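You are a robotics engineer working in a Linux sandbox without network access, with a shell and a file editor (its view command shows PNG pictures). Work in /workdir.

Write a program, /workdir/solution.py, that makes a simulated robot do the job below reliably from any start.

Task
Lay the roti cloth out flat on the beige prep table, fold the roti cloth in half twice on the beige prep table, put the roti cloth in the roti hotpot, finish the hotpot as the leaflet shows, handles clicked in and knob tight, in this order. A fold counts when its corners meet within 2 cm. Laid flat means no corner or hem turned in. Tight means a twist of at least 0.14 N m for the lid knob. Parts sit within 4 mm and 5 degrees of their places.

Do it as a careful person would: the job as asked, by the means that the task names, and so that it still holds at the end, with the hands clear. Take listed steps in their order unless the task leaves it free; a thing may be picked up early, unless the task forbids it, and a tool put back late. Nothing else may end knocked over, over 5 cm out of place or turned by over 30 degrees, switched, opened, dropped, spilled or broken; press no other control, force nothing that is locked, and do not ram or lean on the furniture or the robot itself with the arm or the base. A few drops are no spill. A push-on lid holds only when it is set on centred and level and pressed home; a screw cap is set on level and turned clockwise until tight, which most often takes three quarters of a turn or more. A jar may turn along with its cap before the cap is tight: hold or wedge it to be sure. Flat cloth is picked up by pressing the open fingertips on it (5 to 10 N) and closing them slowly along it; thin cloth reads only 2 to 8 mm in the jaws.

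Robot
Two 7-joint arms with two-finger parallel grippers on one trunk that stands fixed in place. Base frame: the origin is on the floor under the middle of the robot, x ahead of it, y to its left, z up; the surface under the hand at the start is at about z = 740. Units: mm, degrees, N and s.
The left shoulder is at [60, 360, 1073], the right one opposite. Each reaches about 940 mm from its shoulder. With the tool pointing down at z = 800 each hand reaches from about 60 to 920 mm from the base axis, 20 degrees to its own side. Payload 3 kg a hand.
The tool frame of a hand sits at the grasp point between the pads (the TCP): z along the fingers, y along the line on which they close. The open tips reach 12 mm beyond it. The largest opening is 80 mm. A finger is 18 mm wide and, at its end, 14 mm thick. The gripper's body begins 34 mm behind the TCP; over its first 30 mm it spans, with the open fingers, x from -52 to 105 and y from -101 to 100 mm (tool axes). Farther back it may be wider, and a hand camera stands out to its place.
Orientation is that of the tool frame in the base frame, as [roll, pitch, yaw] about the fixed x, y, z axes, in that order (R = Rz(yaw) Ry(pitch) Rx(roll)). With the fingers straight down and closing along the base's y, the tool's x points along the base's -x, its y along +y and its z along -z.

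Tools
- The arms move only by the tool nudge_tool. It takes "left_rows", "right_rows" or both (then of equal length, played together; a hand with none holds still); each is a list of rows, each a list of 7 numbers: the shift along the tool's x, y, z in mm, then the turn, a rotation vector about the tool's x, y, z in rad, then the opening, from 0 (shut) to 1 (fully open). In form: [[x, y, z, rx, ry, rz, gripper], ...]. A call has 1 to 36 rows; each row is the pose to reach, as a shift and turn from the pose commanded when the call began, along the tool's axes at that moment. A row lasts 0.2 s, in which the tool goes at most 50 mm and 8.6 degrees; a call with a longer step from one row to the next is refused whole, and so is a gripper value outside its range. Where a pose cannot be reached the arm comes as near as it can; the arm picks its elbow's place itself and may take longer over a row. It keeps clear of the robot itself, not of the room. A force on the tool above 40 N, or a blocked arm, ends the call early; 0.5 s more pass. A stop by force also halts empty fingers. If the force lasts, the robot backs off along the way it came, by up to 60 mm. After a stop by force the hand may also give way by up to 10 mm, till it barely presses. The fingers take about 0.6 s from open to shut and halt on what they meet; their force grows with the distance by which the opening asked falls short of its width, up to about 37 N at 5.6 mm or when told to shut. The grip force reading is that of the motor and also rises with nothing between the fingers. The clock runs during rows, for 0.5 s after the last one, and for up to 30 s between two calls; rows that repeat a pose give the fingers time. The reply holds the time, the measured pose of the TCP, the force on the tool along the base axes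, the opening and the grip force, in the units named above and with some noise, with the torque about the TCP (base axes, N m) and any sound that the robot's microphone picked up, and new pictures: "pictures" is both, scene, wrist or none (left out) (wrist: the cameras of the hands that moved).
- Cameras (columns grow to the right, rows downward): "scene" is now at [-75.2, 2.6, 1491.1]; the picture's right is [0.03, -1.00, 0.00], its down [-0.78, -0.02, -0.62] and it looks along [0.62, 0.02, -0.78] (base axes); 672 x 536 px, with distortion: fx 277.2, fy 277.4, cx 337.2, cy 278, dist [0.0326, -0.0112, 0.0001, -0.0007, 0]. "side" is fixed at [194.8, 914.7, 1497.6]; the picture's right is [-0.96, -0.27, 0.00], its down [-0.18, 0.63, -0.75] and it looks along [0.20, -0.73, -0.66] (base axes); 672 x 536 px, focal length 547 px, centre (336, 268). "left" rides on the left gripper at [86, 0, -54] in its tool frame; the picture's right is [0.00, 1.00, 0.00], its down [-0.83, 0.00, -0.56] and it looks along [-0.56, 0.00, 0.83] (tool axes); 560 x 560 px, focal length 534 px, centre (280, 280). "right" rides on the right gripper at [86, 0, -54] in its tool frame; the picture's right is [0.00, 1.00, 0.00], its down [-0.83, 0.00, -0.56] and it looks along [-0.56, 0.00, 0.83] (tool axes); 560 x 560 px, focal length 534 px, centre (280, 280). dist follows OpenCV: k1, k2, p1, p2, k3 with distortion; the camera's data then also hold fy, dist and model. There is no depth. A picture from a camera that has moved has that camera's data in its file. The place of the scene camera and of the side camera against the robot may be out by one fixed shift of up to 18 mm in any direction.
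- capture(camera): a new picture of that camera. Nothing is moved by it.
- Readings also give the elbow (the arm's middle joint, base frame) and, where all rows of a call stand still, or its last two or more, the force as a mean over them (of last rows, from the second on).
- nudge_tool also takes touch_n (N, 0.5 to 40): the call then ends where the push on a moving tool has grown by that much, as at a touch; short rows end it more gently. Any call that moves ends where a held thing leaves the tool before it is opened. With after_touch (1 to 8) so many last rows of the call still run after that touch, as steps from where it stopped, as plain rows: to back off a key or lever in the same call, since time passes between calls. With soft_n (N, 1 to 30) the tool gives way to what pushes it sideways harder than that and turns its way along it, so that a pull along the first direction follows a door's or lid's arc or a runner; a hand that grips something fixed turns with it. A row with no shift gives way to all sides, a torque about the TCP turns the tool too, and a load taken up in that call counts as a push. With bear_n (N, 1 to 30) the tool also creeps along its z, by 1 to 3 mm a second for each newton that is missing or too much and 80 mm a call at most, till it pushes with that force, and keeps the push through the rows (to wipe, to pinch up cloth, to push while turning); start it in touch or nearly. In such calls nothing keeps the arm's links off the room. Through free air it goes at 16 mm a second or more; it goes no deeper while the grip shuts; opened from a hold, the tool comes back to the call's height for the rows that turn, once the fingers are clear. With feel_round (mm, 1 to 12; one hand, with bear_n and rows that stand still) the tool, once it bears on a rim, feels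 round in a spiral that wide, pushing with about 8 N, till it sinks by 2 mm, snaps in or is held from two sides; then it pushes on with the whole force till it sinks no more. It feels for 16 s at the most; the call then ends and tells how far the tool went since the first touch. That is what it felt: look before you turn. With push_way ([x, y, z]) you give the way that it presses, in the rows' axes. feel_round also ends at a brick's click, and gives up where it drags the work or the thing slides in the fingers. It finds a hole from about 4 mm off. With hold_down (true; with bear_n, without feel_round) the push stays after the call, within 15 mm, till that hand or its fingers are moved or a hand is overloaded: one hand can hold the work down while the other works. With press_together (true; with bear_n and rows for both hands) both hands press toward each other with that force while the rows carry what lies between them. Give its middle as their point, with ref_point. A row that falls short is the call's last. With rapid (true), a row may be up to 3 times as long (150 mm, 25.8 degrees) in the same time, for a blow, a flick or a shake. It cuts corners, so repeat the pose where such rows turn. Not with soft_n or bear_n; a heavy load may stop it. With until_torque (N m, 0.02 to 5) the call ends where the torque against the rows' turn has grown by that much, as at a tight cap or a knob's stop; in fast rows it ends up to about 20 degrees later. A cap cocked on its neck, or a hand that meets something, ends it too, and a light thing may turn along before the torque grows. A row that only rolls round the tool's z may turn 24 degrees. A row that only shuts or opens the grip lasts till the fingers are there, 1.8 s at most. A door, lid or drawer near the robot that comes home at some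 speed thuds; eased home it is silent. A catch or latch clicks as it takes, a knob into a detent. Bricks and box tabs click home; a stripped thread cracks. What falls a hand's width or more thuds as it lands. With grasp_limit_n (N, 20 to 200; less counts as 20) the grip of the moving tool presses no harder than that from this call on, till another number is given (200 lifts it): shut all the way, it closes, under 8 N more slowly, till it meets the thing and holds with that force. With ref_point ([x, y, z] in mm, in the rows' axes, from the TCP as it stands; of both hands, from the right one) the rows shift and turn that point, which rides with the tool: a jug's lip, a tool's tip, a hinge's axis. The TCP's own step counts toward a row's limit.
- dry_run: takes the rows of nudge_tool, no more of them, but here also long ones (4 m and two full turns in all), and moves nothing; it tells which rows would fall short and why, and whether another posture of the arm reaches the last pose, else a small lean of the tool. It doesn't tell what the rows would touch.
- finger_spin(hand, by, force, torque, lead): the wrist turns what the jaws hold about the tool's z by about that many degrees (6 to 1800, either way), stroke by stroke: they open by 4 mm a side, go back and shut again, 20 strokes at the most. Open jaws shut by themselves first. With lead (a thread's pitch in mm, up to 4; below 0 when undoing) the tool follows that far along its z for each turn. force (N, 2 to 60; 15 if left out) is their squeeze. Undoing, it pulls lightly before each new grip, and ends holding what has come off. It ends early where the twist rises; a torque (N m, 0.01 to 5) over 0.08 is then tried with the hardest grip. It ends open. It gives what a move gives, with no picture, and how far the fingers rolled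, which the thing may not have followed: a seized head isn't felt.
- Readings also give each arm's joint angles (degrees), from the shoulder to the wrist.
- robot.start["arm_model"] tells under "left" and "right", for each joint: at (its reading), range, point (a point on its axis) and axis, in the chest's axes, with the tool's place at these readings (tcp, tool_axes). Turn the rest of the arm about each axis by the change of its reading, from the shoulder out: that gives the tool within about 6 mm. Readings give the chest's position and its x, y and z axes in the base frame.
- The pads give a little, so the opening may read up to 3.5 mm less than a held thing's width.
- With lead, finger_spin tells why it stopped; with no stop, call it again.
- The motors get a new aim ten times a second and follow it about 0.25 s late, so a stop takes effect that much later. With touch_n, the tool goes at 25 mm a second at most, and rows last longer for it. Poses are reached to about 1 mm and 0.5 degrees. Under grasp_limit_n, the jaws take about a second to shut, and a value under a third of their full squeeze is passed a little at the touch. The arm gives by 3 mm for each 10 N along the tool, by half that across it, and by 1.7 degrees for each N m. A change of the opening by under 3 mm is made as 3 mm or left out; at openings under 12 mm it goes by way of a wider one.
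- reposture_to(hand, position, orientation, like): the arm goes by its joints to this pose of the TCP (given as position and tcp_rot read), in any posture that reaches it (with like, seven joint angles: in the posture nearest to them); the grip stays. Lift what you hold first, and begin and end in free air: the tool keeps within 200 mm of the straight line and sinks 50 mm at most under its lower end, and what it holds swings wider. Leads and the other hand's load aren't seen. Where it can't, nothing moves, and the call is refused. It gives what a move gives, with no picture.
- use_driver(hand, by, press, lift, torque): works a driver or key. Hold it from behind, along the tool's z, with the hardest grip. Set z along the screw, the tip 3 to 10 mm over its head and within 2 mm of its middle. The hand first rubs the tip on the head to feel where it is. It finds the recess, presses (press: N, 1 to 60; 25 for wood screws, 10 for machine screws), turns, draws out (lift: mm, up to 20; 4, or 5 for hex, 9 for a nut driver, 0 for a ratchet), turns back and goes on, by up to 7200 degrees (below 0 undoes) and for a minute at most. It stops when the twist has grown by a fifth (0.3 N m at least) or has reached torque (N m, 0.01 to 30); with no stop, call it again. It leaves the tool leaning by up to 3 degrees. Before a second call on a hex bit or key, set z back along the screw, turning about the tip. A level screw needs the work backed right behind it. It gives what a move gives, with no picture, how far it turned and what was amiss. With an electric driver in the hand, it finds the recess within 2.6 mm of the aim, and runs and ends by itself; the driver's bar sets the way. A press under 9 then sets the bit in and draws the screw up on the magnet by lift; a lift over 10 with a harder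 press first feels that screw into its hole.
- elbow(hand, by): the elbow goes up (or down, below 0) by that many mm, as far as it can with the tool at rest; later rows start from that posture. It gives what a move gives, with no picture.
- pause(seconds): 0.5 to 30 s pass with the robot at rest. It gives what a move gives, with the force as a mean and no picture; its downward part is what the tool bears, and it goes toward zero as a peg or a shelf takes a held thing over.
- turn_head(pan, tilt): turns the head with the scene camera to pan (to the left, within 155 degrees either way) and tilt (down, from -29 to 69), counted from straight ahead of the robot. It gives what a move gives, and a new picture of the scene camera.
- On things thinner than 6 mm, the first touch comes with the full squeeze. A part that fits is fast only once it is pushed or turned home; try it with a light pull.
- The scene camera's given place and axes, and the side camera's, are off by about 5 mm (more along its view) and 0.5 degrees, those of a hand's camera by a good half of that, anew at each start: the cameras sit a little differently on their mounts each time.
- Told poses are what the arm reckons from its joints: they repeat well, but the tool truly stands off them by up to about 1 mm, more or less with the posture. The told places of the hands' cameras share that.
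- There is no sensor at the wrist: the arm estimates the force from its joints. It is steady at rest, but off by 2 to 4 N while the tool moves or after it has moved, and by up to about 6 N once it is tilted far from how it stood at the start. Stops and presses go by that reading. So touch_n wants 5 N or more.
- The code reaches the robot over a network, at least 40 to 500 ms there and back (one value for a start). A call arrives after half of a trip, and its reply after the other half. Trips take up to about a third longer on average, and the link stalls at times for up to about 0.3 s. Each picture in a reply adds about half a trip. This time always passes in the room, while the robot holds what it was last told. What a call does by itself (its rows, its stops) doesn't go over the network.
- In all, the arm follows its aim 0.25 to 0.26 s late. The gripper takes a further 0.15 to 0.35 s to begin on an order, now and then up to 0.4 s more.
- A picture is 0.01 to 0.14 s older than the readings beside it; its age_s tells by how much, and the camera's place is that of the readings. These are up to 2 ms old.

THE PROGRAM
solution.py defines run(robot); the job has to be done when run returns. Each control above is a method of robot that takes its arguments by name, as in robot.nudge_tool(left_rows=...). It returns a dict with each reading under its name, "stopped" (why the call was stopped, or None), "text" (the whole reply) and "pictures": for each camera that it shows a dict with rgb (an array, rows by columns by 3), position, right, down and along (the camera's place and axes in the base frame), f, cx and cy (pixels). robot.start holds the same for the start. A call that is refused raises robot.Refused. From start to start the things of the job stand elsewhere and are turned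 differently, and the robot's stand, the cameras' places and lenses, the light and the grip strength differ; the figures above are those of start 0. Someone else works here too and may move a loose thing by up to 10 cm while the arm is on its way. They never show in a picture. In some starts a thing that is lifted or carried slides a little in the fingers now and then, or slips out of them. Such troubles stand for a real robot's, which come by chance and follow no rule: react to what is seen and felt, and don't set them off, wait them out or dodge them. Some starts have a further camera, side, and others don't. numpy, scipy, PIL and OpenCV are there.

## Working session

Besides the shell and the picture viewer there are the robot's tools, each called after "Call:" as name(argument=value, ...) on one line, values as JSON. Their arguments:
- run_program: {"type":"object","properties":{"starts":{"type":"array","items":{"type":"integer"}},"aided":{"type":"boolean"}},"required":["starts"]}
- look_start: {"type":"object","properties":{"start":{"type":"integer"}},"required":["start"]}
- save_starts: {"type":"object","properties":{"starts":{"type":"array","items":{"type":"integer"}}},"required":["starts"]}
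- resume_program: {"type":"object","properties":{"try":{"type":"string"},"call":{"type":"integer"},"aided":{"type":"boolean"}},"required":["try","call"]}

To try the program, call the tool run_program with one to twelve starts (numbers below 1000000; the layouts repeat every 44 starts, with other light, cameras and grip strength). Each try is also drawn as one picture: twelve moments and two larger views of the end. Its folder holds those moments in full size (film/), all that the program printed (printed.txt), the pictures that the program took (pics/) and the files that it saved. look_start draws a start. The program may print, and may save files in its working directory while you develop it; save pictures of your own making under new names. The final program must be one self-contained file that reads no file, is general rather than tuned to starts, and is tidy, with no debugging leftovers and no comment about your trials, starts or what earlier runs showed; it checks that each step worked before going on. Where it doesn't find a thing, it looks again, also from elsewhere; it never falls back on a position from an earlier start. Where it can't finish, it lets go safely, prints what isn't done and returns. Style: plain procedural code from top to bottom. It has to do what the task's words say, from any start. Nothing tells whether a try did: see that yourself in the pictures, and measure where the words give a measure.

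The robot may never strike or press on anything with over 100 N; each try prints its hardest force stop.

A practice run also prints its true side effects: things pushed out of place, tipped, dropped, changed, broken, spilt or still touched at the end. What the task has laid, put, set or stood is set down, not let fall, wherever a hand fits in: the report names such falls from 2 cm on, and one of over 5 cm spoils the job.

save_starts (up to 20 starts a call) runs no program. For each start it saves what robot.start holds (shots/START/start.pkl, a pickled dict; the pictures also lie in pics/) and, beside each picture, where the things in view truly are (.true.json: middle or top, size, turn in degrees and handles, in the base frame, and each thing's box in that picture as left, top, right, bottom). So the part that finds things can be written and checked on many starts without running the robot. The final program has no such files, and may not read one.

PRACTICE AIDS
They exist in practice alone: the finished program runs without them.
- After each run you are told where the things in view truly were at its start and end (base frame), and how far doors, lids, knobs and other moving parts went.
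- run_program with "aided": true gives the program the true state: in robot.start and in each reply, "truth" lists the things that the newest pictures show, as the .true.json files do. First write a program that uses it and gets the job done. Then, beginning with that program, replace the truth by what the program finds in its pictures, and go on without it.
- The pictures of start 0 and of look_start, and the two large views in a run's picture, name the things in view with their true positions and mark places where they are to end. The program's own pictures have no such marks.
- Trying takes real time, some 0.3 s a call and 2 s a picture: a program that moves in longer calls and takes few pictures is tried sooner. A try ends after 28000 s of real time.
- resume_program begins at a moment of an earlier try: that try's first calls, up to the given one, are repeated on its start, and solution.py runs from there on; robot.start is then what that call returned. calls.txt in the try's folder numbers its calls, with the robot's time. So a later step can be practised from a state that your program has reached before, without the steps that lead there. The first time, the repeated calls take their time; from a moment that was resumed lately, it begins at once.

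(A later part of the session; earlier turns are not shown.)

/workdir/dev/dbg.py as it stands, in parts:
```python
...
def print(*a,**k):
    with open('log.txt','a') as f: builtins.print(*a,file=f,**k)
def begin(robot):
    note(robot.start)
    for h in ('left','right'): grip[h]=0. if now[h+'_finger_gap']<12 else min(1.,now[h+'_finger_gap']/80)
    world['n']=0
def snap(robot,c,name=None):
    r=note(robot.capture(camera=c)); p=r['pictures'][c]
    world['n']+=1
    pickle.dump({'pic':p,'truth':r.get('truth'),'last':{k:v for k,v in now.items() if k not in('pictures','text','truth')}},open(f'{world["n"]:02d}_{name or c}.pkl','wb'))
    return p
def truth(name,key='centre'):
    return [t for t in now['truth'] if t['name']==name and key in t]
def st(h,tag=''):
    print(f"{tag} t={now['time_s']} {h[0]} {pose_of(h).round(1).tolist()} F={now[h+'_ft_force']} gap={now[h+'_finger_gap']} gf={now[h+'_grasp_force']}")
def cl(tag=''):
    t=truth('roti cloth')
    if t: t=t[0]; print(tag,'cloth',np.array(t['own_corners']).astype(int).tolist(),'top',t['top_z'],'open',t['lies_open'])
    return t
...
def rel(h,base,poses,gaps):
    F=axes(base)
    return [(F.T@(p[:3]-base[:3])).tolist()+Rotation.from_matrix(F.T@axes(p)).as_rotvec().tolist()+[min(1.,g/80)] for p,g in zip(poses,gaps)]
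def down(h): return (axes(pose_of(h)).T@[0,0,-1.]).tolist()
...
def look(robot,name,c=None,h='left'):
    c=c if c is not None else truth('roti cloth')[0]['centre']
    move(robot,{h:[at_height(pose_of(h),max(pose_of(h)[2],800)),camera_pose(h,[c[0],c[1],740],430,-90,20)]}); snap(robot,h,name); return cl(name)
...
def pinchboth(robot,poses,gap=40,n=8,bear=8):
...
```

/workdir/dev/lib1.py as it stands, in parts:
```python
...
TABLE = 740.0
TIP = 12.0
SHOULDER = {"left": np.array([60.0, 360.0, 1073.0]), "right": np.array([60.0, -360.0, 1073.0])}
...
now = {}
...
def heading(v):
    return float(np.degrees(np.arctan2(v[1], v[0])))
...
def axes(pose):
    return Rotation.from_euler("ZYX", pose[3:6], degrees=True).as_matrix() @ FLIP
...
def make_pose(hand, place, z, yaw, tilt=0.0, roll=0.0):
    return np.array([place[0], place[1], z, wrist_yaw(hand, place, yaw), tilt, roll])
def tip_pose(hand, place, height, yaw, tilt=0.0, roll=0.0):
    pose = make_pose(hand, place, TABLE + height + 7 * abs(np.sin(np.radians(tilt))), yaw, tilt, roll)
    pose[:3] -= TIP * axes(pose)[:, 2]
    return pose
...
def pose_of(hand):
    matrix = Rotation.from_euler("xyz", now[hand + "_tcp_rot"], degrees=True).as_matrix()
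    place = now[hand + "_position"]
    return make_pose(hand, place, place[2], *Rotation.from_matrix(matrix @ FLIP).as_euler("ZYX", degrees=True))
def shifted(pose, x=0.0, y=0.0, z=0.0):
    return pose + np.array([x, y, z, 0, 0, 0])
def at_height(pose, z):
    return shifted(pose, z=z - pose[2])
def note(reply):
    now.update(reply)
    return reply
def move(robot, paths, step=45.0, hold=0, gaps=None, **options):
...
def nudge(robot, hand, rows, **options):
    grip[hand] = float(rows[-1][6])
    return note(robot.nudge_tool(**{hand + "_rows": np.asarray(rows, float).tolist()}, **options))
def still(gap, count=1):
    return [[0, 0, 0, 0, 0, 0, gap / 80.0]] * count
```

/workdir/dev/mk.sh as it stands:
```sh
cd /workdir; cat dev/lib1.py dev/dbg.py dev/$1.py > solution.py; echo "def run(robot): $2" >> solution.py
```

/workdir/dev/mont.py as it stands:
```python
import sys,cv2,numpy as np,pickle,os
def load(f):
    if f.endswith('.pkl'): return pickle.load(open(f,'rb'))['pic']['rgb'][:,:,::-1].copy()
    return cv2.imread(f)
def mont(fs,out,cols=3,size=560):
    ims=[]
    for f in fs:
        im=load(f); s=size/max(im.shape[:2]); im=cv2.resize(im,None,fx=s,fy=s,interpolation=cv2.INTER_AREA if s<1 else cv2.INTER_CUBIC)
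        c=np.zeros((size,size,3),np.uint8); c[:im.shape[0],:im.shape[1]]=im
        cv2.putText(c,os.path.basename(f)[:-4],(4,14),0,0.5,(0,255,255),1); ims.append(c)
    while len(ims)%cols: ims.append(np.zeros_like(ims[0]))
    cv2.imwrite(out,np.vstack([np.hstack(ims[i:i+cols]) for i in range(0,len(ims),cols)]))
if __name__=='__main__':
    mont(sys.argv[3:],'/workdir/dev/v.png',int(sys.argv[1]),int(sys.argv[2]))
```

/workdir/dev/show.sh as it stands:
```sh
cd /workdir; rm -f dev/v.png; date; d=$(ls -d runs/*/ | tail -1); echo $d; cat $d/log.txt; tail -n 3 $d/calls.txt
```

Call:
resume_program(try="runs/041_start7", call=111, aided=true)

```text
start 7: the program ran to its end; ended at 296 s after 8 calls; force stops 0; side effects: none; picture: runs/052_start7/film.png
truly, at the start (base frame, mm): roti cloth middle [613.0, 219.0, 751.0], its own corners [[511.0, 190.0, 741.0], [590.0, 274.0, 741.0], [706.0, 339.0, 741.0], [706.0, 157.0, 741.0]], 36% lying open; beige prep table top [745.0, -80.0, 740.0], turned -90.0 degrees; roti hotpot top [547.0, -14.0, 752.0], turned -6.0 degrees; roti hotpot middle [547.0, -14.0, 775.0], turned -6.0 degrees; hotpot lid middle [605.0, -573.0, 758.0], turned 43.0 degrees; lid knob middle [469.0, -280.0, 758.0], turned -89.0 degrees; hotpot handle middle [517.0, -279.0, 778.0], turned -89.0 degrees; hotpot handle middle [581.0, -278.0, 778.0], turned -89.0 degrees; handle tray middle [529.0, -279.0, 750.0], turned -89.0 degrees; hotpot leaflet middle [853.0, 91.0, 873.0], turned -98.0 degrees
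truly, at the end (base frame, mm): roti cloth middle [473.0, 569.0, 742.0], its own corners [[529.0, 434.0, 741.0], [535.0, 434.0, 743.0], [539.0, 710.0, 741.0], [533.0, 707.0, 741.0]], 50% lying open; beige prep table top [745.0, -80.0, 740.0], turned -90.0 degrees; roti hotpot top [547.0, -19.0, 752.0], turned -7.0 degrees; roti hotpot middle [547.0, -19.0, 775.0], turned -7.0 degrees; hotpot lid middle [605.0, -573.0, 758.0], turned 43.0 degrees; lid knob middle [469.0, -280.0, 758.0], turned -89.0 degrees; hotpot handle middle [517.0, -279.0, 778.0], turned -89.0 degrees; hotpot handle middle [581.0, -278.0, 778.0], turned -89.0 degrees; handle tray middle [529.0, -279.0, 750.0], turned -89.0 degrees
```

```bash
. /workdir/dev/show.sh; python3 dev/mont.py 2 600 $d/*slid.pkl
```

```text
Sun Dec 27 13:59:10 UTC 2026
runs/052_start7/
710.0
slid 4.6s None t=292.4 l [467.6, 692.3, 754.4, -90.4, -0.3, 0.1] F=[0.5, -2.3, 5.3] gap=80.1 gf=0.0
slid cloth [[529, 434, 741], [535, 434, 743], [539, 710, 741], [533, 707, 741]] top 755.0 open 0.5
117 295.9 s nudge_tool
118 296.1 s capture
119 296.3 s capture
```

View /workdir/dev/v.png

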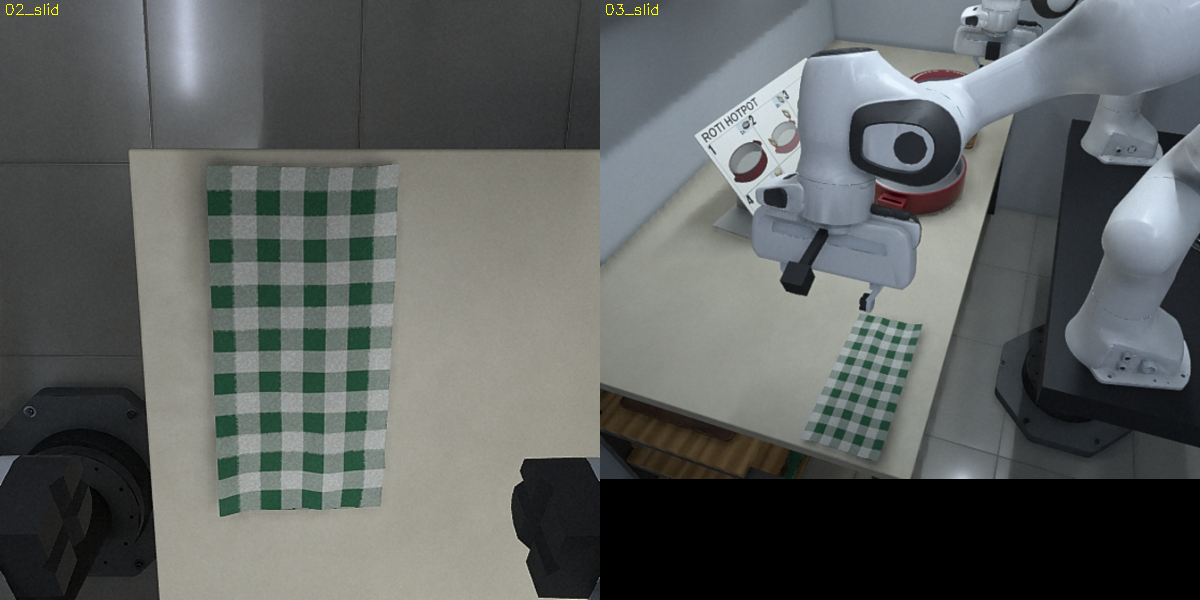

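```bash
cd /workdir; cat > dev/e32.py <<'E'
def slide2(robot,h,a,b,yaw,gap=80,bear=5,step=15):
    p=tip_pose(h,a,4,yaw,0)
    move(robot,{h:[at_height(pose_of(h),max(pose_of(h)[2],790)),at_height(p,790),p]},gaps={h:gap})
    t=now['time_s']; p=pose_of(h); d=np.array(b)-a; n=int(np.ceil(np.linalg.norm(d)/step))
    ps=[p]*6+[shifted(p,*(d*(k+1)/n)) for k in range(n)]+[shifted(p,*d)]
    nudge(robot,h,rel(h,p,ps,[gap]*len(ps)),bear_n=bear,push_way=down(h))
    st(h,f'slid {now["time_s"]-t:.1f}s {now["stopped"]}')
def lp(h,x,y,z,lean):
    pose=make_pose(h,[x,y],TABLE+z,0,0,-lean); pose[:3]-=TIP*axes(pose)[:,2]; return pose
def trial(robot,over=25,lean=55,top=0.8,endlean=-27,extra=0):
    begin(robot); h='left'
    move(robot,{h:[make_pose(h,[470,480],830,-90)]}); snap(robot,h,'a')
    K=np.array(truth('roti cloth')[0]['own_corners']); yl=720
    end=(K[2,1]+K[3,1])/2; xm=468
    slide2(robot,h,[xm,end-55],[xm,yl+over-55],-90,gap=80,bear=5)
    move(robot,{h:[shifted(pose_of(h),z=60)]}); K=np.array(look(robot,'slid',[xm,yl-100])[0]['own_corners']) if False else np.array(look(robot,'slid',[xm,yl-100])['own_corners'])
    y0=(K[0,1]+K[1,1])/2; x=(K[2,0]+K[3,0])/2-68; x1=(K[0,0]+K[1,0])/2-68
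    move(robot,{h:[lp(h,x,yl+45,90,20),lp(h,x,yl+40,6,lean),lp(h,x,yl+3,2,lean)]},gaps={h:70}); st(h)
    snap(robot,h,'open'); snap(robot,'side','open')
    nudge(robot,h,[still(70*(1-(k+1)/6))[0] for k in range(6)]+still(0,2)); st(h)
    snap(robot,h,'shut'); cl()
    depth=y0+275-(yl+3); yf=y0+137.5; r=137.5-depth; print(depth,yf,r)
    P=[lp(h,x+(x1-x)*a/180,yf+r*np.cos(np.radians(a))-extra*a/180,max(top*r*np.sin(np.radians(a)),0)+12*a/180,np.interp(a,[0,30,130,180],[lean,lean,endlean,endlean])) for a in range(15,181,15)]
    move(robot,{h:P[:6]},step=20); st(h); snap(robot,'side','mid'); snap(robot,h,'mid'); cl()
    move(robot,{h:P[6:10]},step=20); st(h); snap(robot,'side','late'); snap(robot,h,'late'); cl()
    move(robot,{h:P[10:]},step=20); st(h); snap(robot,'side','end'); snap(robot,h,'end'); cl()
    move(robot,{h:[pose_of(h)]},hold=3,gaps={h:20})
    move(robot,{h:[shifted(pose_of(h),y=-35,z=8),shifted(pose_of(h),y=-50,z=60)]},step=15)
    look(robot,'done',[x,y0+60]); snap(robot,'side','done')
E
sh dev/mk.sh e32 "trial(robot)"
```

```text
(no output)
```

Call:
resume_program(try="runs/041_start7", call=111, aided=true)

```text
start 7: the program ran to its end; ended at 327 s after 26 calls; force stops 0; side effects: none; picture: runs/053_start7/film.png
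truly, at the start (base frame, mm): roti cloth middle [613.0, 219.0, 751.0], its own corners [[511.0, 190.0, 741.0], [590.0, 274.0, 741.0], [706.0, 339.0, 741.0], [706.0, 157.0, 741.0]], 36% lying open; beige prep table top [745.0, -80.0, 740.0], turned -90.0 degrees; roti hotpot top [547.0, -14.0, 752.0], turned -6.0 degrees; roti hotpot middle [547.0, -14.0, 775.0], turned -6.0 degrees; hotpot lid middle [605.0, -573.0, 758.0], turned 43.0 degrees; lid knob middle [469.0, -280.0, 758.0], turned -89.0 degrees; hotpot handle middle [517.0, -279.0, 778.0], turned -89.0 degrees; hotpot handle middle [581.0, -278.0, 778.0], turned -89.0 degrees; handle tray middle [529.0, -279.0, 750.0], turned -89.0 degrees; hotpot leaflet middle [853.0, 91.0, 873.0], turned -98.0 degrees
truly, at the end (base frame, mm): roti cloth middle [475.0, 527.0, 743.0], its own corners [[534.0, 464.0, 741.0], [538.0, 463.0, 742.0], [537.0, 460.0, 746.0], [538.0, 471.0, 754.0]], 27% lying open; beige prep table top [745.0, -80.0, 740.0], turned -90.0 degrees; roti hotpot top [547.0, -19.0, 752.0], turned -7.0 degrees; roti hotpot middle [547.0, -19.0, 775.0], turned -7.0 degrees; hotpot lid middle [605.0, -573.0, 758.0], turned 43.0 degrees; lid knob middle [469.0, -280.0, 758.0], turned -89.0 degrees; hotpot handle middle [517.0, -279.0, 778.0], turned -89.0 degrees; hotpot handle middle [581.0, -278.0, 778.0], turned -89.0 degrees; handle tray middle [529.0, -279.0, 750.0], turned -89.0 degrees
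```

```bash
. /workdir/dev/show.sh; python3 dev/mont.py 4 400 $(ls $d/*.pkl | tail -n 12)
```

```text
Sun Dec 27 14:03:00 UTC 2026
runs/053_start7/
slid 5.5s None t=293.4 l [466.4, 690.2, 753.9, -90.1, 0.0, 0.2] F=[-0.3, 0.6, 5.9] gap=80.1 gf=0.1
slid cloth [[536, 471, 741], [542, 472, 743], [536, 744, 730], [531, 738, 727]] top 755.0 open 0.52
 t=301.6 l [464.0, 733.1, 748.1, 0.1, 0.3, -55.1] F=[3.9, 0.2, 2.2] gap=70.0 gf=0.2
 t=309.4 l [465.0, 732.2, 750.3, -0.1, 0.2, -55.1] F=[4.6, -1.3, 6.2] gap=3.9 gf=6.6
 cloth [[536, 471, 741], [542, 472, 743], [533, 743, 739], [526, 738, 732]] top 754.0 open 0.51
23.5 609.0 114.0
 t=313.1 l [468.1, 610.5, 847.9, 0.2, -0.1, -5.9] F=[0.5, -0.3, 3.9] gap=2.2 gf=38.1
 cloth [[536, 471, 741], [542, 472, 743], [537, 624, 847], [495, 656, 832]] top 850.0 open 0.34
 t=316.0 l [469.9, 504.2, 806.1, -0.4, 0.0, 27.0] F=[-0.3, 1.5, 3.3] gap=2.2 gf=37.9
 cloth [[536, 471, 741], [539, 470, 744], [540, 493, 800], [534, 511, 808]] top 808.0 open 0.27
 t=318.1 l [471.5, 489.9, 764.1, 0.2, 0.0, 27.1] F=[-0.1, -2.0, 6.6] gap=2.2 gf=37.5
 cloth [[534, 473, 741], [536, 472, 744], [535, 469, 751], [535, 488, 769]] top 771.0 open 0.26
done cloth [[534, 464, 741], [538, 463, 742], [537, 460, 746], [538, 471, 754]] top 755.0 open 0.27
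135 326.3 s nudge_tool
136 326.5 s capture
137 326.7 s capture
```

View /workdir/dev/v.png

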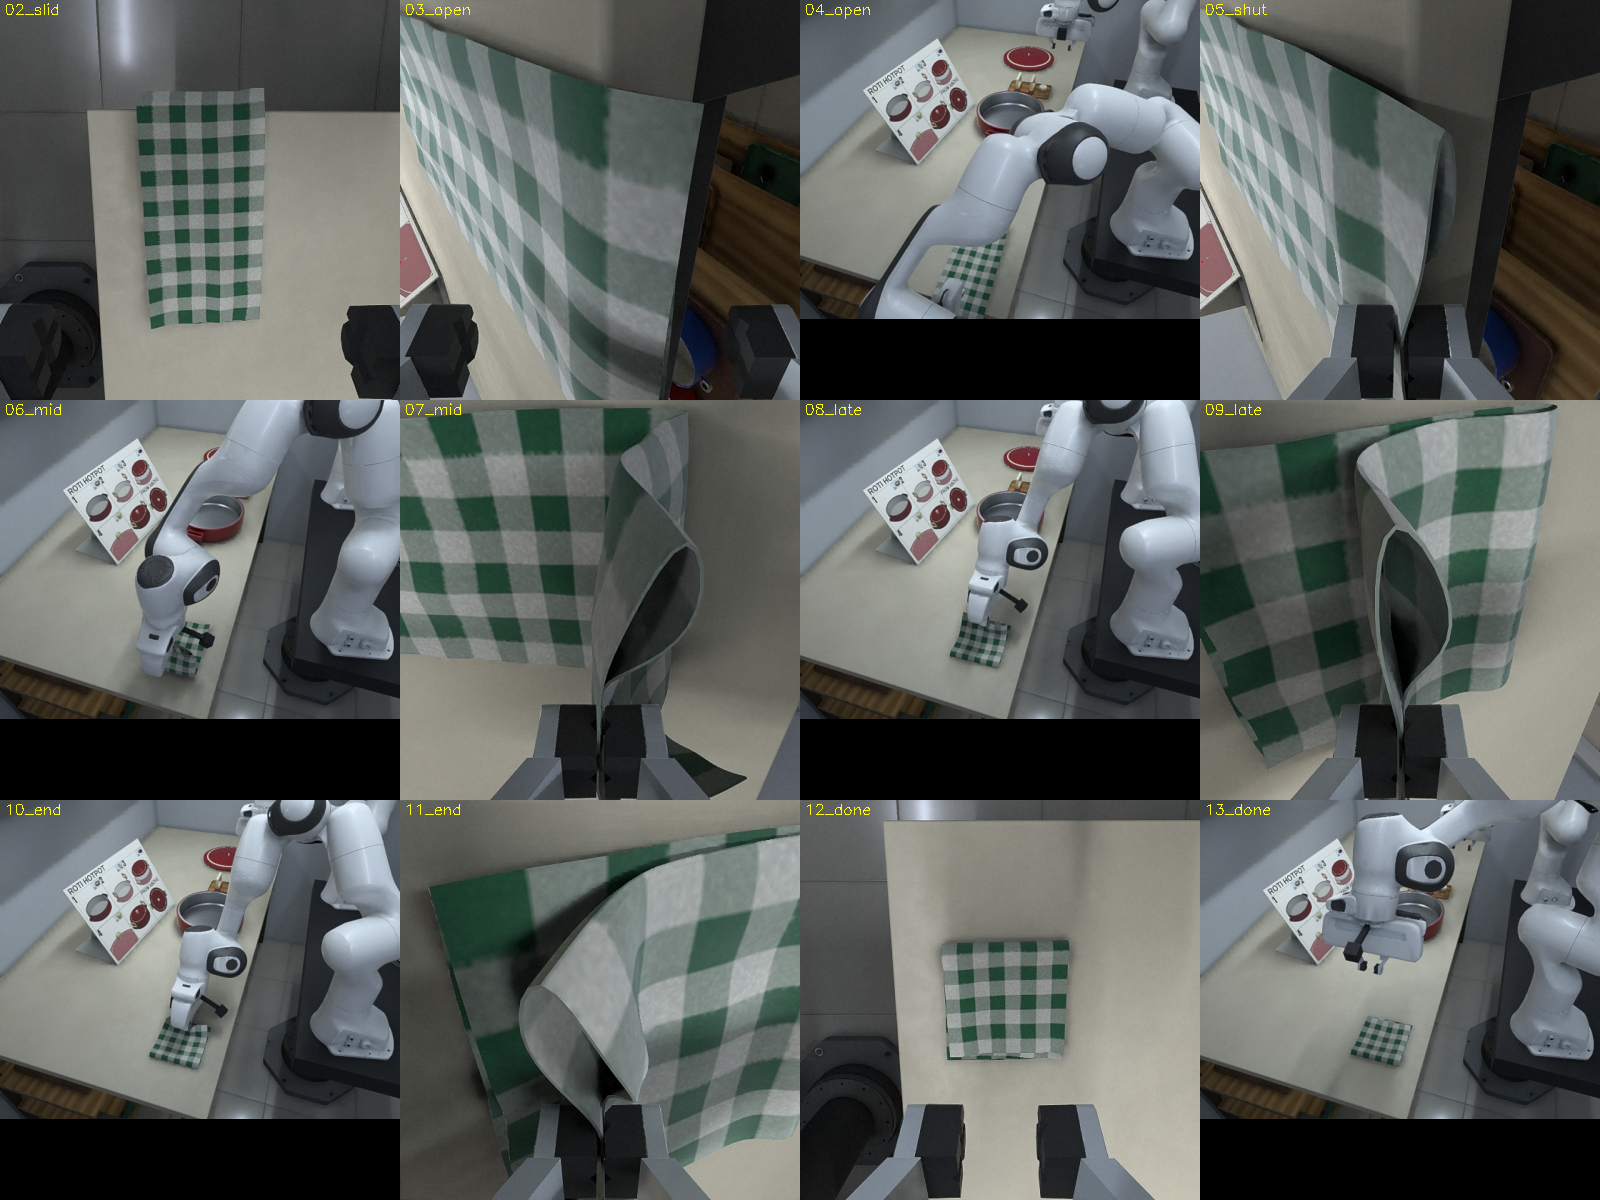

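```bash
cd /workdir; cat > dev/e33.py <<'E'
def trial(robot,inset=4,gap=40,drop=18):
    begin(robot); h='left'
    pinchboth(robot,{h:tip_pose(h,[470,598-inset],5,0,0)},gap=gap,n=7,bear=8)
    snap(robot,h,'pinched'); cl()
    move(robot,{h:[tip_pose(h,[470,585],50,0),tip_pose(h,[470,530],130,0),tip_pose(h,[470,500],230,0)]},step=20,hold=2); st(h); cl()
    snap(robot,h,'hang'); snap(robot,'side','hang'); snap(robot,'scene','hang')
    c=np.array([547,-19.]); d=np.array([0,1.])
    move(robot,{h:[tip_pose(h,c-68*d,230,0)]},step=25,hold=3); snap(robot,'side','over'); cl()
    move(robot,{h:[tip_pose(h,c-68*d,135,0),tip_pose(h,c-35*d,115,0),tip_pose(h,c+25*d,65,0),tip_pose(h,c+50*d,12+drop,0)]},step=15,hold=2); st(h); snap(robot,h,'down'); snap(robot,'side','down'); cl()
    move(robot,{h:[pose_of(h)]},hold=3,gaps={h:44})
    move(robot,{h:[shifted(pose_of(h),z=90)]},step=15)
    look(robot,'done',c); snap(robot,'side','done')
E
sh dev/mk.sh e33 "trial(robot)"
```

```text
(no output)
```

Call:
resume_program(try="runs/053_start7", call=137, aided=true)

```text
start 7: the program ran to its end; ended at 355 s after 18 calls; force stops 0; side effects: none; picture: runs/054_start7/film.png
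truly, at the start (base frame, mm): roti cloth middle [613.0, 219.0, 751.0], its own corners [[511.0, 190.0, 741.0], [590.0, 274.0, 741.0], [706.0, 339.0, 741.0], [706.0, 157.0, 741.0]], 36% lying open; beige prep table top [745.0, -80.0, 740.0], turned -90.0 degrees; roti hotpot top [547.0, -14.0, 752.0], turned -6.0 degrees; roti hotpot middle [547.0, -14.0, 775.0], turned -6.0 degrees; hotpot lid middle [605.0, -573.0, 758.0], turned 43.0 degrees; lid knob middle [469.0, -280.0, 758.0], turned -89.0 degrees; hotpot handle middle [517.0, -279.0, 778.0], turned -89.0 degrees; hotpot handle middle [581.0, -278.0, 778.0], turned -89.0 degrees; handle tray middle [529.0, -279.0, 750.0], turned -89.0 degrees; hotpot leaflet middle [853.0, 91.0, 873.0], turned -98.0 degrees
truly, at the end (base frame, mm): roti cloth middle [563.0, -62.0, 780.0], its own corners [[581.0, -62.0, 753.0], [453.0, -39.0, 756.0], [490.0, -106.0, 755.0], [606.0, -102.0, 755.0]], 28% lying open; beige prep table top [745.0, -80.0, 740.0], turned -90.0 degrees; roti hotpot top [547.0, -19.0, 752.0], turned -7.0 degrees; roti hotpot middle [547.0, -19.0, 775.0], turned -7.0 degrees; hotpot lid middle [605.0, -573.0, 758.0], turned 43.0 degrees; lid knob middle [469.0, -280.0, 758.0], turned -89.0 degrees; hotpot handle middle [517.0, -279.0, 778.0], turned -89.0 degrees; hotpot handle middle [581.0, -278.0, 778.0], turned -89.0 degrees; handle tray middle [529.0, -279.0, 750.0], turned -89.0 degrees; hotpot leaflet middle [853.0, 91.0, 873.0], turned -98.0 degrees
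```

```bash
. /workdir/dev/show.sh; python3 dev/mont.py 5 320 $(ls $d/*.pkl | tail -n 12)
```

```text
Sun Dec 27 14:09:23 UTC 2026
runs/054_start7/
pinched 3.5s t=334.7 l [470.2, 594.4, 754.9, -0.4, -0.2, 0.1] F=[-0.6, -0.2, 10.3] gap=1.7 gf=37.9
 cloth [[533, 474, 741], [535, 472, 742], [533, 468, 744], [528, 492, 758]] top 767.0 open 0.24
 t=338.9 l [470.1, 500.5, 980.3, 0.2, 0.2, 0.0] F=[1.2, 0.5, 0.0] gap=1.7 gf=37.6
 cloth [[506, 522, 826], [434, 503, 774], [428, 469, 779], [520, 473, 867]] top 978.0 open 0.13
left off by 5.8 [547.7, -81.5, 983.6, -0.1, -0.1, -0.1] [547.0, -87.0, 982.0, -0.0, 0.0, 0.0] ['left hand out of reach, approached as far as the arm can: row 25 (row 25: joint 1 at its end (1 is at the shoulder); short by 6.0 mm and 0.0 degrees)']
 cloth [[587, -60, 832], [464, -56, 777], [496, -123, 783], [601, -95, 866]] top 983.0 open 0.16
left off by 207.9 [548.8, -82.0, 956.5, 0.4, -0.1, -0.3] [547.0, 31.0, 782.0, -0.0, 0.0, 0.0] ['left hand out of reach, approached as far as the arm can: row 3 (row 3: joint 1 at its end (1 is at the shoulder); short by 14.0 mm and 0.0 degrees)']
 t=347.6 l [548.8, -82.0, 956.5, 0.4, -0.1, -0.3] F=[1.4, 0.0, 4.6] gap=1.7 gf=37.8
 cloth [[588, -60, 806], [463, -58, 753], [498, -124, 757], [601, -96, 840]] top 956.0 open 0.16
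left off by 45.4 [550.2, -79.4, 1001.3, 0.9, -0.1, -0.3] [548.8, -81.9, 1046.6, 0.4, -0.1, -0.2] ['left hand out of reach, approached as far as the arm can: row 4 (row 4: joint 1 at its end (1 is at the shoulder); short by 6.0 mm and 0.0 degrees)']
done cloth [[581, -62, 753], [453, -39, 756], [490, -106, 755], [606, -102, 755]] top 834.0 open 0.28
153 355.0 s nudge_tool
154 355.1 s capture
155 355.3 s capture
```

View /workdir/dev/v.png

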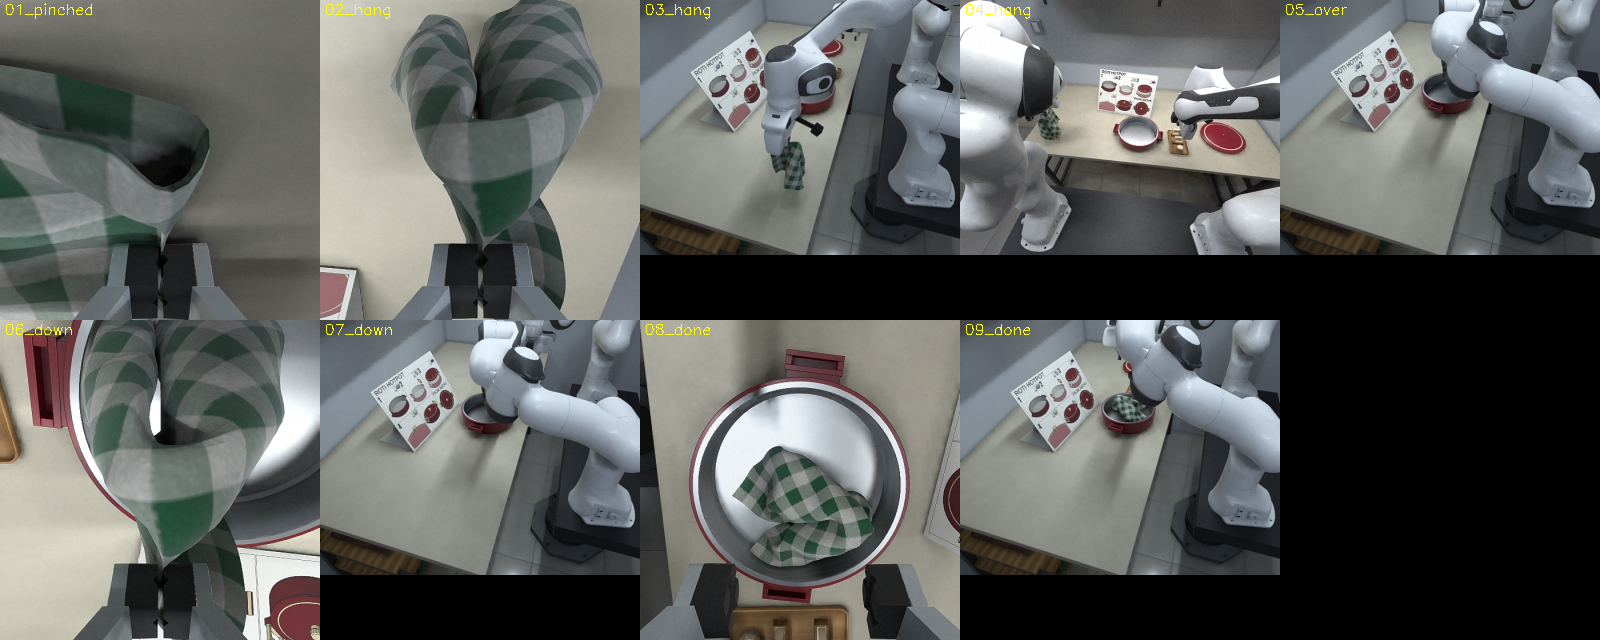

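```bash
cd /workdir; python3 - <<'E'
import pickle,glob,numpy as np
s=pickle.load(open('shots/7/start.pkl','rb'))
m=s['arm_model']
for h in ('left','right'):
    print(h, {k:v for k,v in m[h].items() if k!='joints'})
    for j in m[h].get('joints',[]): print('  ',j)
print([k for k in s])
for f in sorted(glob.glob('runs/053_start7/*.pkl'))+sorted(glob.glob('runs/054_start7/*.pkl')):
    l=pickle.load(open(f,'rb'))['last']; print(f[5:],l['left_position'],l['left_joint angles'],l['left_elbow'])
E
```

```text
left {'at': [6.32, 0.69, 2.19, 115.76, -0.03, 63.57, 8.52], 'range': [[-164.0, 164.0], [-99.0, 99.0], [-164.0, 164.0], [6.0, 174.0], [-164.0, 164.0], [-33.0, 179.0], [-209.0, 119.0]], 'point': [[60.0, 360.0, 0.0], [60.0, 360.0, 0.0], [63.8, 359.6, 316.0], [145.4, 347.4, 315.0], [521.7, 291.0, 217.8], [521.7, 291.0, 217.8], [608.7, 277.9, 110.7]], 'axis': [[0.0, 0.0, -1.0], [0.1101, 0.9939, 0.0], [-0.012, 0.0013, -0.9999], [0.1481, 0.989, -0.0005], [-0.8854, 0.1328, 0.4455], [0.1483, 0.9889, -0.0001], [0.0005, 0.0, 1.0]], 'slides': [False, False, False, False, False, False, False], 'tcp': [608.6, 277.9, 10.7], 'tool_axes': [[-1.0, 0.0002, 0.0005], [0.0002, 1.0, 0.0], [-0.0005, 0.0, -1.0]]}
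right {'at': [8.89, -7.11, 5.59, 134.86, 0.95, 52.17, 13.96], 'range': [[-164.0, 164.0], [-99.0, 99.0], [-164.0, 164.0], [6.0, 174.0], [-164.0, 164.0], [-33.0, 179.0], [-209.0, 119.0]], 'point': [[60.0, -360.0, 0.0], [60.0, -360.0, 0.0], [21.4, -366.0, 313.6], [100.6, -345.5, 323.7], [444.0, -259.2, 153.7], [444.0, -259.2, 153.7], [529.5, -238.0, 46.7]], 'axis': [[0.0, 0.0, 1.0], [-0.1546, 0.988, 0.0], [-0.1223, -0.0191, 0.9923], [-0.2494, 0.9683, -0.0121], [0.7672, 0.19, -0.6127], [-0.2395, 0.9709, 0.0011], [0.0005, 0.0012, -1.0]], 'slides': [False, False, False, False, False, False, False], 'tcp': [529.5, -237.9, -53.3], 'tool_axes': [[-1.0, 0.0017, -0.0005], [0.0017, 1.0, 0.0012], [0.0005, 0.0012, -1.0]]}
['stopped', 'text', 'time_s', 'left_position', 'left_tcp_rot', 'left_ft_force', 'left_torque', 'left_finger_gap', 'left_grasp_force', 'left_joint angles', 'left_elbow', 'right_position', 'right_tcp_rot', 'right_ft_force', 'right_torque', 'right_finger_gap', 'right_grasp_force', 'right_joint angles', 'right_elbow', 'chest position', 'chest axes', 'head pan, tilt', 'pictures', 'arm_model']
053_start7/01_a.pkl [471.5, 480.6, 829.7] [35.4, 15.1, -46.4, 149.4, 29.4, 22.7, -127.7] [206.0, 329.2, 1363.1]
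053_start7/02_slid.pkl [468.1, 663.6, 1077.0] [24.3, -19.5, -52.9, 132.5, -40.8, 56.5, -95.6] [33.9, 444.1, 1388.1]
053_start7/03_open.pkl [464.0, 733.1, 748.1] [-30.8, 62.7, -30.1, 81.0, 51.2, 100.3, -77.9] [308.1, 556.1, 1154.1]
053_start7/04_open.pkl [464.0, 733.1, 748.1] [-30.8, 62.7, -30.1, 81.0, 51.2, 100.3, -77.9] [308.1, 556.1, 1154.1]
053_start7/05_shut.pkl [465.0, 732.2, 750.3] [-30.8, 62.6, -30.1, 81.0, 51.0, 100.4, -77.9] [307.8, 555.9, 1155.0]
053_start7/06_mid.pkl [468.1, 610.5, 847.9] [19.8, 21.4, -49.7, 137.4, 37.0, 37.2, -59.5] [235.8, 363.0, 1348.1]
053_start7/07_mid.pkl [468.1, 610.5, 847.9] [19.8, 21.4, -49.7, 137.4, 37.0, 37.2, -59.5] [235.8, 363.0, 1348.1]
053_start7/08_late.pkl [469.9, 504.2, 806.1] [58.4, 39.2, -57.7, 150.5, 30.8, 10.7, -24.2] [242.1, 197.0, 1290.0]
053_start7/09_late.pkl [469.9, 504.2, 806.1] [58.4, 39.2, -57.7, 150.5, 30.8, 10.7, -24.2] [242.1, 197.0, 1290.0]
053_start7/10_end.pkl [471.5, 489.9, 764.1] [51.6, 43.1, -47.4, 147.9, 33.4, 6.9, -21.7] [267.1, 195.9, 1264.9]
053_start7/11_end.pkl [471.5, 489.9, 764.1] [51.6, 43.1, -47.4, 147.9, 33.4, 6.9, -21.7] [267.1, 195.9, 1264.9]
053_start7/12_done.pkl [466.4, 574.6, 1077.7] [110.1, 27.5, -135.1, 141.6, 1.7, 49.4, -118.0] [82.1, 252.2, 1380.0]
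053_start7/13_done.pkl [466.4, 574.6, 1077.7] [110.1, 27.5, -135.1, 141.6, 1.7, 49.4, -118.0] [82.1, 252.2, 1380.0]
054_start7/01_pinched.pkl [470.2, 594.4, 754.9] [109.8, -33.9, -147.4, 135.9, -51.7, 22.4, 6.8] [180.9, 565.0, 1296.0]
054_start7/02_hang.pkl [470.1, 500.5, 980.3] [99.6, 24.2, -118.3, 145.4, 27.9, 50.4, -39.6] [116.0, 255.0, 1376.8]
054_start7/03_hang.pkl [470.1, 500.5, 980.3] [99.6, 24.2, -118.3, 145.4, 27.9, 50.4, -39.6] [116.0, 255.0, 1376.8]
054_start7/04_hang.pkl [470.1, 500.5, 980.3] [99.6, 24.2, -118.3, 145.4, 27.9, 50.4, -39.6] [116.0, 255.0, 1376.8]
054_start7/05_over.pkl [547.7, -81.5, 983.6] [163.9, -70.1, -91.1, 94.1, -70.3, 87.4, 77.3] [369.1, 363.0, 1178.9]
054_start7/06_down.pkl [548.8, -82.0, 956.5] [163.8, -72.8, -92.2, 95.2, -73.0, 86.1, 78.5] [374.0, 365.9, 1163.0]
054_start7/07_down.pkl [548.8, -82.0, 956.5] [163.8, -72.8, -92.2, 95.2, -73.0, 86.1, 78.5] [374.0, 365.9, 1163.0]
054_start7/08_done.pkl [547.6, 23.3, 1076.7] [160.3, -62.5, -83.5, 91.2, -68.4, 114.4, -17.4] [347.9, 376.0, 1226.9]
054_start7/09_done.pkl [547.6, 23.3, 1076.7] [160.3, -62.5, -83.5, 91.2, -68.4, 114.4, -17.4] [347.9, 376.0, 1226.9]
```

```bash
cd /workdir; cat >> dev/dbg.py <<'E'
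def settle(robot,h):
    p=pose_of(h); az=heading(p[:2]-SHOULDER[h][:2]); s=-1 if h=='left' else 1
    j=now[h+'_joint angles']; t=now['time_s']
    try: note(robot.reposture_to(hand=h,position=now[h+'_position'],orientation=now[h+'_tcp_rot'],like=[s*az,0,0,120,0,60,s*(az-p[3])]))
    except robot.Refused as e: print('refused',e)
    print('settle',j,now[h+'_joint angles'],round(now['time_s']-t,1),(pose_of(h)-p).round(1),now[h+'_finger_gap'])
def slide2(robot,h,a,b,yaw,gap=80,bear=5,step=15):
    p=tip_pose(h,a,4,yaw,0)
    move(robot,{h:[at_height(pose_of(h),max(pose_of(h)[2],790)),at_height(p,790),p]},gaps={h:gap})
    t=now['time_s']; p=pose_of(h); d=np.array(b)-a; n=int(np.ceil(np.linalg.norm(d)/step))
    ps=[p]*6+[shifted(p,*(d*(k+1)/n)) for k in range(n)]+[shifted(p,*d)]
    nudge(robot,h,rel(h,p,ps,[gap]*len(ps)),bear_n=bear,push_way=down(h))
    st(h,f'slid {now["time_s"]-t:.1f}s {now["stopped"]}')
def lp(h,x,y,z,lean):
    pose=make_pose(h,[x,y],TABLE+z,0,0,-lean); pose[:3]-=TIP*axes(pose)[:,2]; return pose
E
cat > dev/e33.py <<'E'
def trial(robot,over=30,lean=55,drop=18,gap=44):
    begin(robot); h='left'; yl=720; x=470
    settle(robot,h)
    slide2(robot,h,[x,598-55],[x,yl+over-55],-90,gap=80,bear=6)
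    move(robot,{h:[shifted(pose_of(h),z=60)]}); look(robot,'slid',[x,yl-60]); settle(robot,h)
    move(robot,{h:[lp(h,x,yl+50,90,20),lp(h,x,yl+45,6,lean),lp(h,x,yl+3,3,lean)]},gaps={h:70}); st(h)
    snap(robot,h,'open')
    nudge(robot,h,still(0,1)); st(h)
    snap(robot,h,'shut'); cl()
    move(robot,{h:[lp(h,x,yl-10,50,lean),lp(h,x,yl-60,130,20),tip_pose(h,[470,600],200,0)]},step=20,hold=2); st(h); cl()
    snap(robot,h,'hang'); snap(robot,'side','hang'); snap(robot,'scene','hang')
    c=np.array([547,-19.]); d=np.array([0,1.])
    move(robot,{h:[tip_pose(h,c-60*d,215,0)]},step=30,hold=3); snap(robot,'side','over'); cl(); print(now['left_joint angles'])
    move(robot,{h:[tip_pose(h,c-60*d,130,0),tip_pose(h,c-30*d,108,0),tip_pose(h,c+25*d,60,0),tip_pose(h,c+50*d,12+drop,0)]},step=15,hold=2); st(h); snap(robot,h,'down'); cl()
    move(robot,{h:[pose_of(h)]},hold=3,gaps={h:gap})
    move(robot,{h:[shifted(pose_of(h),z=90)]},step=15)
    look(robot,'done',c); snap(robot,'side','done')
E
sh dev/mk.sh e33 "trial(robot)"
```

```text
(no output)
```

Call:
resume_program(try="runs/053_start7", call=137, aided=true)

```text
start 7: the program ran to its end; ended at 376 s after 24 calls; force stops 0; side effects: none; picture: runs/055_start7/film.png
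truly, at the start (base frame, mm): roti cloth middle [613.0, 219.0, 751.0], its own corners [[511.0, 190.0, 741.0], [590.0, 274.0, 741.0], [706.0, 339.0, 741.0], [706.0, 157.0, 741.0]], 36% lying open; beige prep table top [745.0, -80.0, 740.0], turned -90.0 degrees; roti hotpot top [547.0, -14.0, 752.0], turned -6.0 degrees; roti hotpot middle [547.0, -14.0, 775.0], turned -6.0 degrees; hotpot lid middle [605.0, -573.0, 758.0], turned 43.0 degrees; lid knob middle [469.0, -280.0, 758.0], turned -89.0 degrees; hotpot handle middle [517.0, -279.0, 778.0], turned -89.0 degrees; hotpot handle middle [581.0, -278.0, 778.0], turned -89.0 degrees; handle tray middle [529.0, -279.0, 750.0], turned -89.0 degrees; hotpot leaflet middle [853.0, 91.0, 873.0], turned -98.0 degrees
truly, at the end (base frame, mm): roti cloth middle [549.0, 1.0, 756.0], its own corners [[608.0, -61.0, 753.0], [606.0, -76.0, 756.0], [613.0, -59.0, 758.0], [603.0, -58.0, 772.0]], 27% lying open; beige prep table top [745.0, -80.0, 740.0], turned -90.0 degrees; roti hotpot top [547.0, -19.0, 752.0], turned -7.0 degrees; roti hotpot middle [547.0, -19.0, 775.0], turned -7.0 degrees; hotpot lid middle [605.0, -573.0, 758.0], turned 43.0 degrees; lid knob middle [469.0, -280.0, 758.0], turned -89.0 degrees; hotpot handle middle [517.0, -279.0, 778.0], turned -89.0 degrees; hotpot handle middle [581.0, -278.0, 778.0], turned -89.0 degrees; handle tray middle [529.0, -279.0, 750.0], turned -89.0 degrees; hotpot leaflet middle [853.0, 91.0, 873.0], turned -98.0 degrees
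```

```bash
. /workdir/dev/show.sh; python3 dev/mont.py 5 320 $(ls $d/*.pkl | tail -n 12)
```

```text
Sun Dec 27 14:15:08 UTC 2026
runs/055_start7/
settle [110.1, 27.5, -135.1, 141.6, 1.7, 49.4, -117.9] [-32.6, -19.4, 9.8, 140.8, -19.1, 51.9, -102.3] 5.9 [ 0.5 -0.3  0.2 -0.2 -0.2 -0.1] 20.2
slid 4.3s None t=340.4 l [469.6, 696.3, 755.1, -90.0, 0.2, 0.4] F=[0.0, -3.4, 7.4] gap=79.8 gf=0.0
slid cloth [[534, 616, 741], [538, 616, 742], [537, 613, 746], [538, 623, 755]] top 755.0 open 0.25
settle [-44.3, -7.8, 8.0, 130.3, -20.5, 47.1, -113.6] [-52.2, -8.0, 15.6, 130.4, -19.1, 46.8, -114.6] 1.3 [ 0.1 -0.2 -0.1  0.   0.   0. ] 79.8
 t=349.8 l [468.9, 733.3, 749.5, -0.2, -0.1, -55.0] F=[2.2, -0.4, 1.9] gap=69.7 gf=0.1
 t=351.7 l [470.0, 732.8, 752.5, -0.2, -0.1, -55.2] F=[2.0, -1.8, 7.3] gap=3.9 gf=37.7
 cloth [[535, 613, 741], [539, 612, 742], [537, 619, 747], [537, 630, 756]] top 763.0 open 0.26
 t=355.9 l [470.6, 599.3, 948.9, 0.1, 0.2, 0.2] F=[1.0, -0.1, 0.5] gap=3.1 gf=38.2
 cloth [[525, 625, 813], [534, 601, 810], [539, 599, 832], [526, 573, 838]] top 960.0 open 0.07
 cloth [[602, -58, 830], [612, -83, 828], [617, -80, 851], [603, -106, 856]] top 978.0 open 0.08
[2.1, 33.6, 47.0, 99.1, -27.8, 59.8, 58.9]
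 t=367.6 l [547.5, 30.9, 782.4, 0.1, -0.3, 0.1] F=[2.6, -0.5, 3.4] gap=3.1 gf=37.7
 cloth [[608, -62, 753], [605, -76, 756], [613, -60, 758], [603, -59, 772]] top 793.0 open 0.23
done cloth [[608, -61, 753], [606, -76, 756], [613, -59, 758], [603, -58, 772]] top 776.0 open 0.27
159 375.6 s nudge_tool
160 375.8 s capture
161 376.0 s capture
```

View /workdir/dev/v.png

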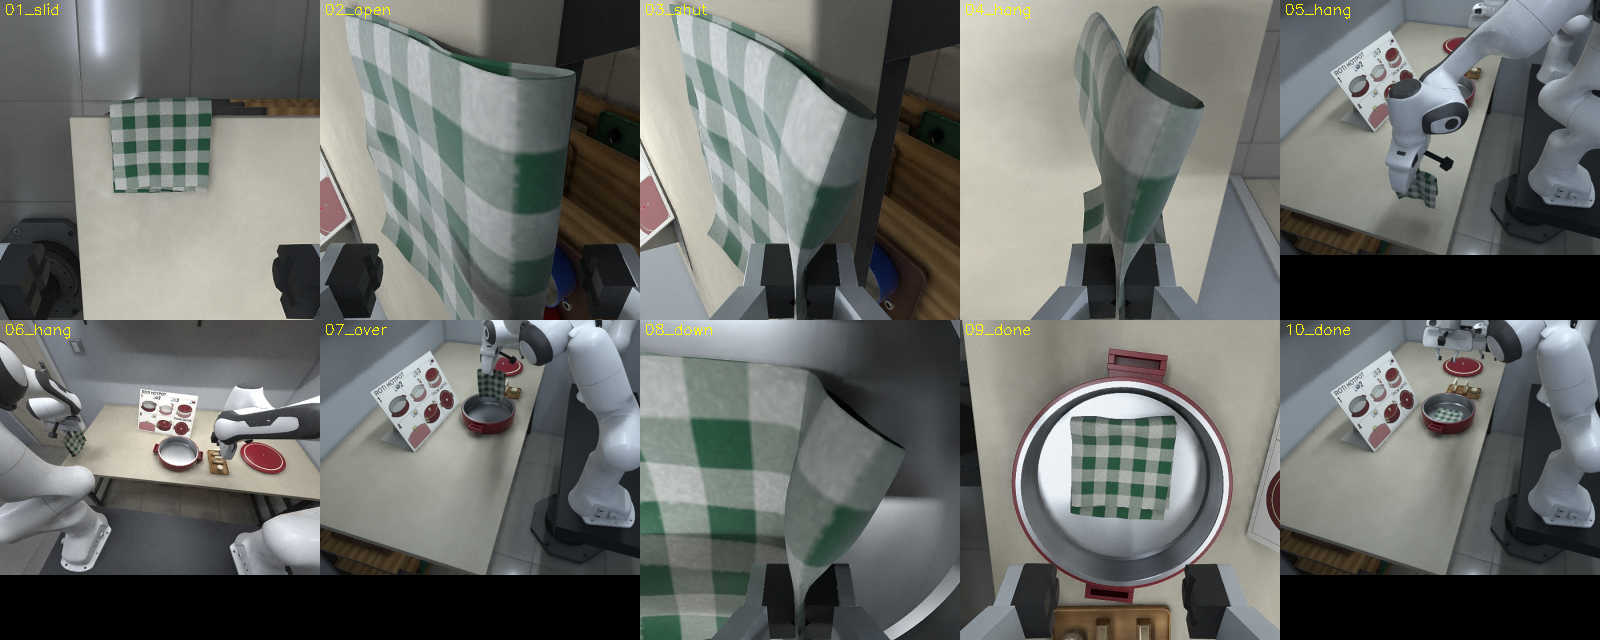

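```bash
cd /workdir; cat > dev/e34.py <<'E'
def press(robot,h,xy,yaw,f=12):
    p=tip_pose(h,xy,8,yaw,0)
    move(robot,{h:[at_height(pose_of(h),max(pose_of(h)[2],790)),at_height(p,790),p]},gaps={h:0})
    nudge(robot,h,still(0,8),bear_n=f); st(h,'pressed')
    move(robot,{h:[shifted(pose_of(h),z=40)]})
def trial(robot,over=27,lean=55,drop=18,gap=44,side=52):
    begin(robot); h='left'; yl=720; x=470
    settle(robot,h)
    press(robot,h,[528,478],-90); look(robot,'pressed',[x,530])
    p=tip_pose(h,[x,531],6,-90,0)
    move(robot,{h:[at_height(p,790),p]},gaps={h:80}); p=pose_of(h); n=26
    ps=[p]*6+[p+np.array([0,0,0,180.,0,0])*(k+1)/n for k in range(n)]; ps+=ps[-1:]
    nudge(robot,h,rel(h,p,ps,[80]*len(ps)),bear_n=7); st(h,'turned')
    move(robot,{h:[shifted(pose_of(h),z=40)]}); K=np.array(look(robot,'turned',[x,530])['own_corners']); e=K[:,1].mean(); xk=K[:,0].mean()
    slide2(robot,h,[x,e-55],[x,yl+over-55],-90,gap=80,bear=6)
    move(robot,{h:[shifted(pose_of(h),z=60)]}); look(robot,'slid',[x,yl-60]); x=xk+side
    move(robot,{h:[lp(h,x,yl+50,90,20),lp(h,x,yl+45,6,lean),lp(h,x,yl+3,3,lean)]},gaps={h:70}); st(h)
    nudge(robot,h,still(0,1)); st(h)
    snap(robot,h,'shut'); cl()
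    move(robot,{h:[lp(h,x,yl-10,50,lean),lp(h,x,yl-60,130,20),tip_pose(h,[470,600],200,0)]},step=20,hold=2); st(h); cl()
    snap(robot,h,'hang'); snap(robot,'side','hang')
    c=np.array([547-68+side,-19.]); d=np.array([0,1.])
    move(robot,{h:[tip_pose(h,c-68*d,215,0)]},step=30,hold=3); snap(robot,'side','over'); cl(); print(now['left_joint angles'])
    move(robot,{h:[tip_pose(h,c-68*d,130,0),tip_pose(h,c-38*d,108,0),tip_pose(h,c+17*d,60,0),tip_pose(h,c+42*d,12+drop,0)]},step=15,hold=2); st(h); snap(robot,h,'down'); cl()
    move(robot,{h:[pose_of(h)]},hold=3,gaps={h:gap})
    move(robot,{h:[shifted(pose_of(h),z=90)]},step=15)
    look(robot,'done',c); snap(robot,'side','done')
E
sh dev/mk.sh e34 "trial(robot)"
```

```text
(no output)
```

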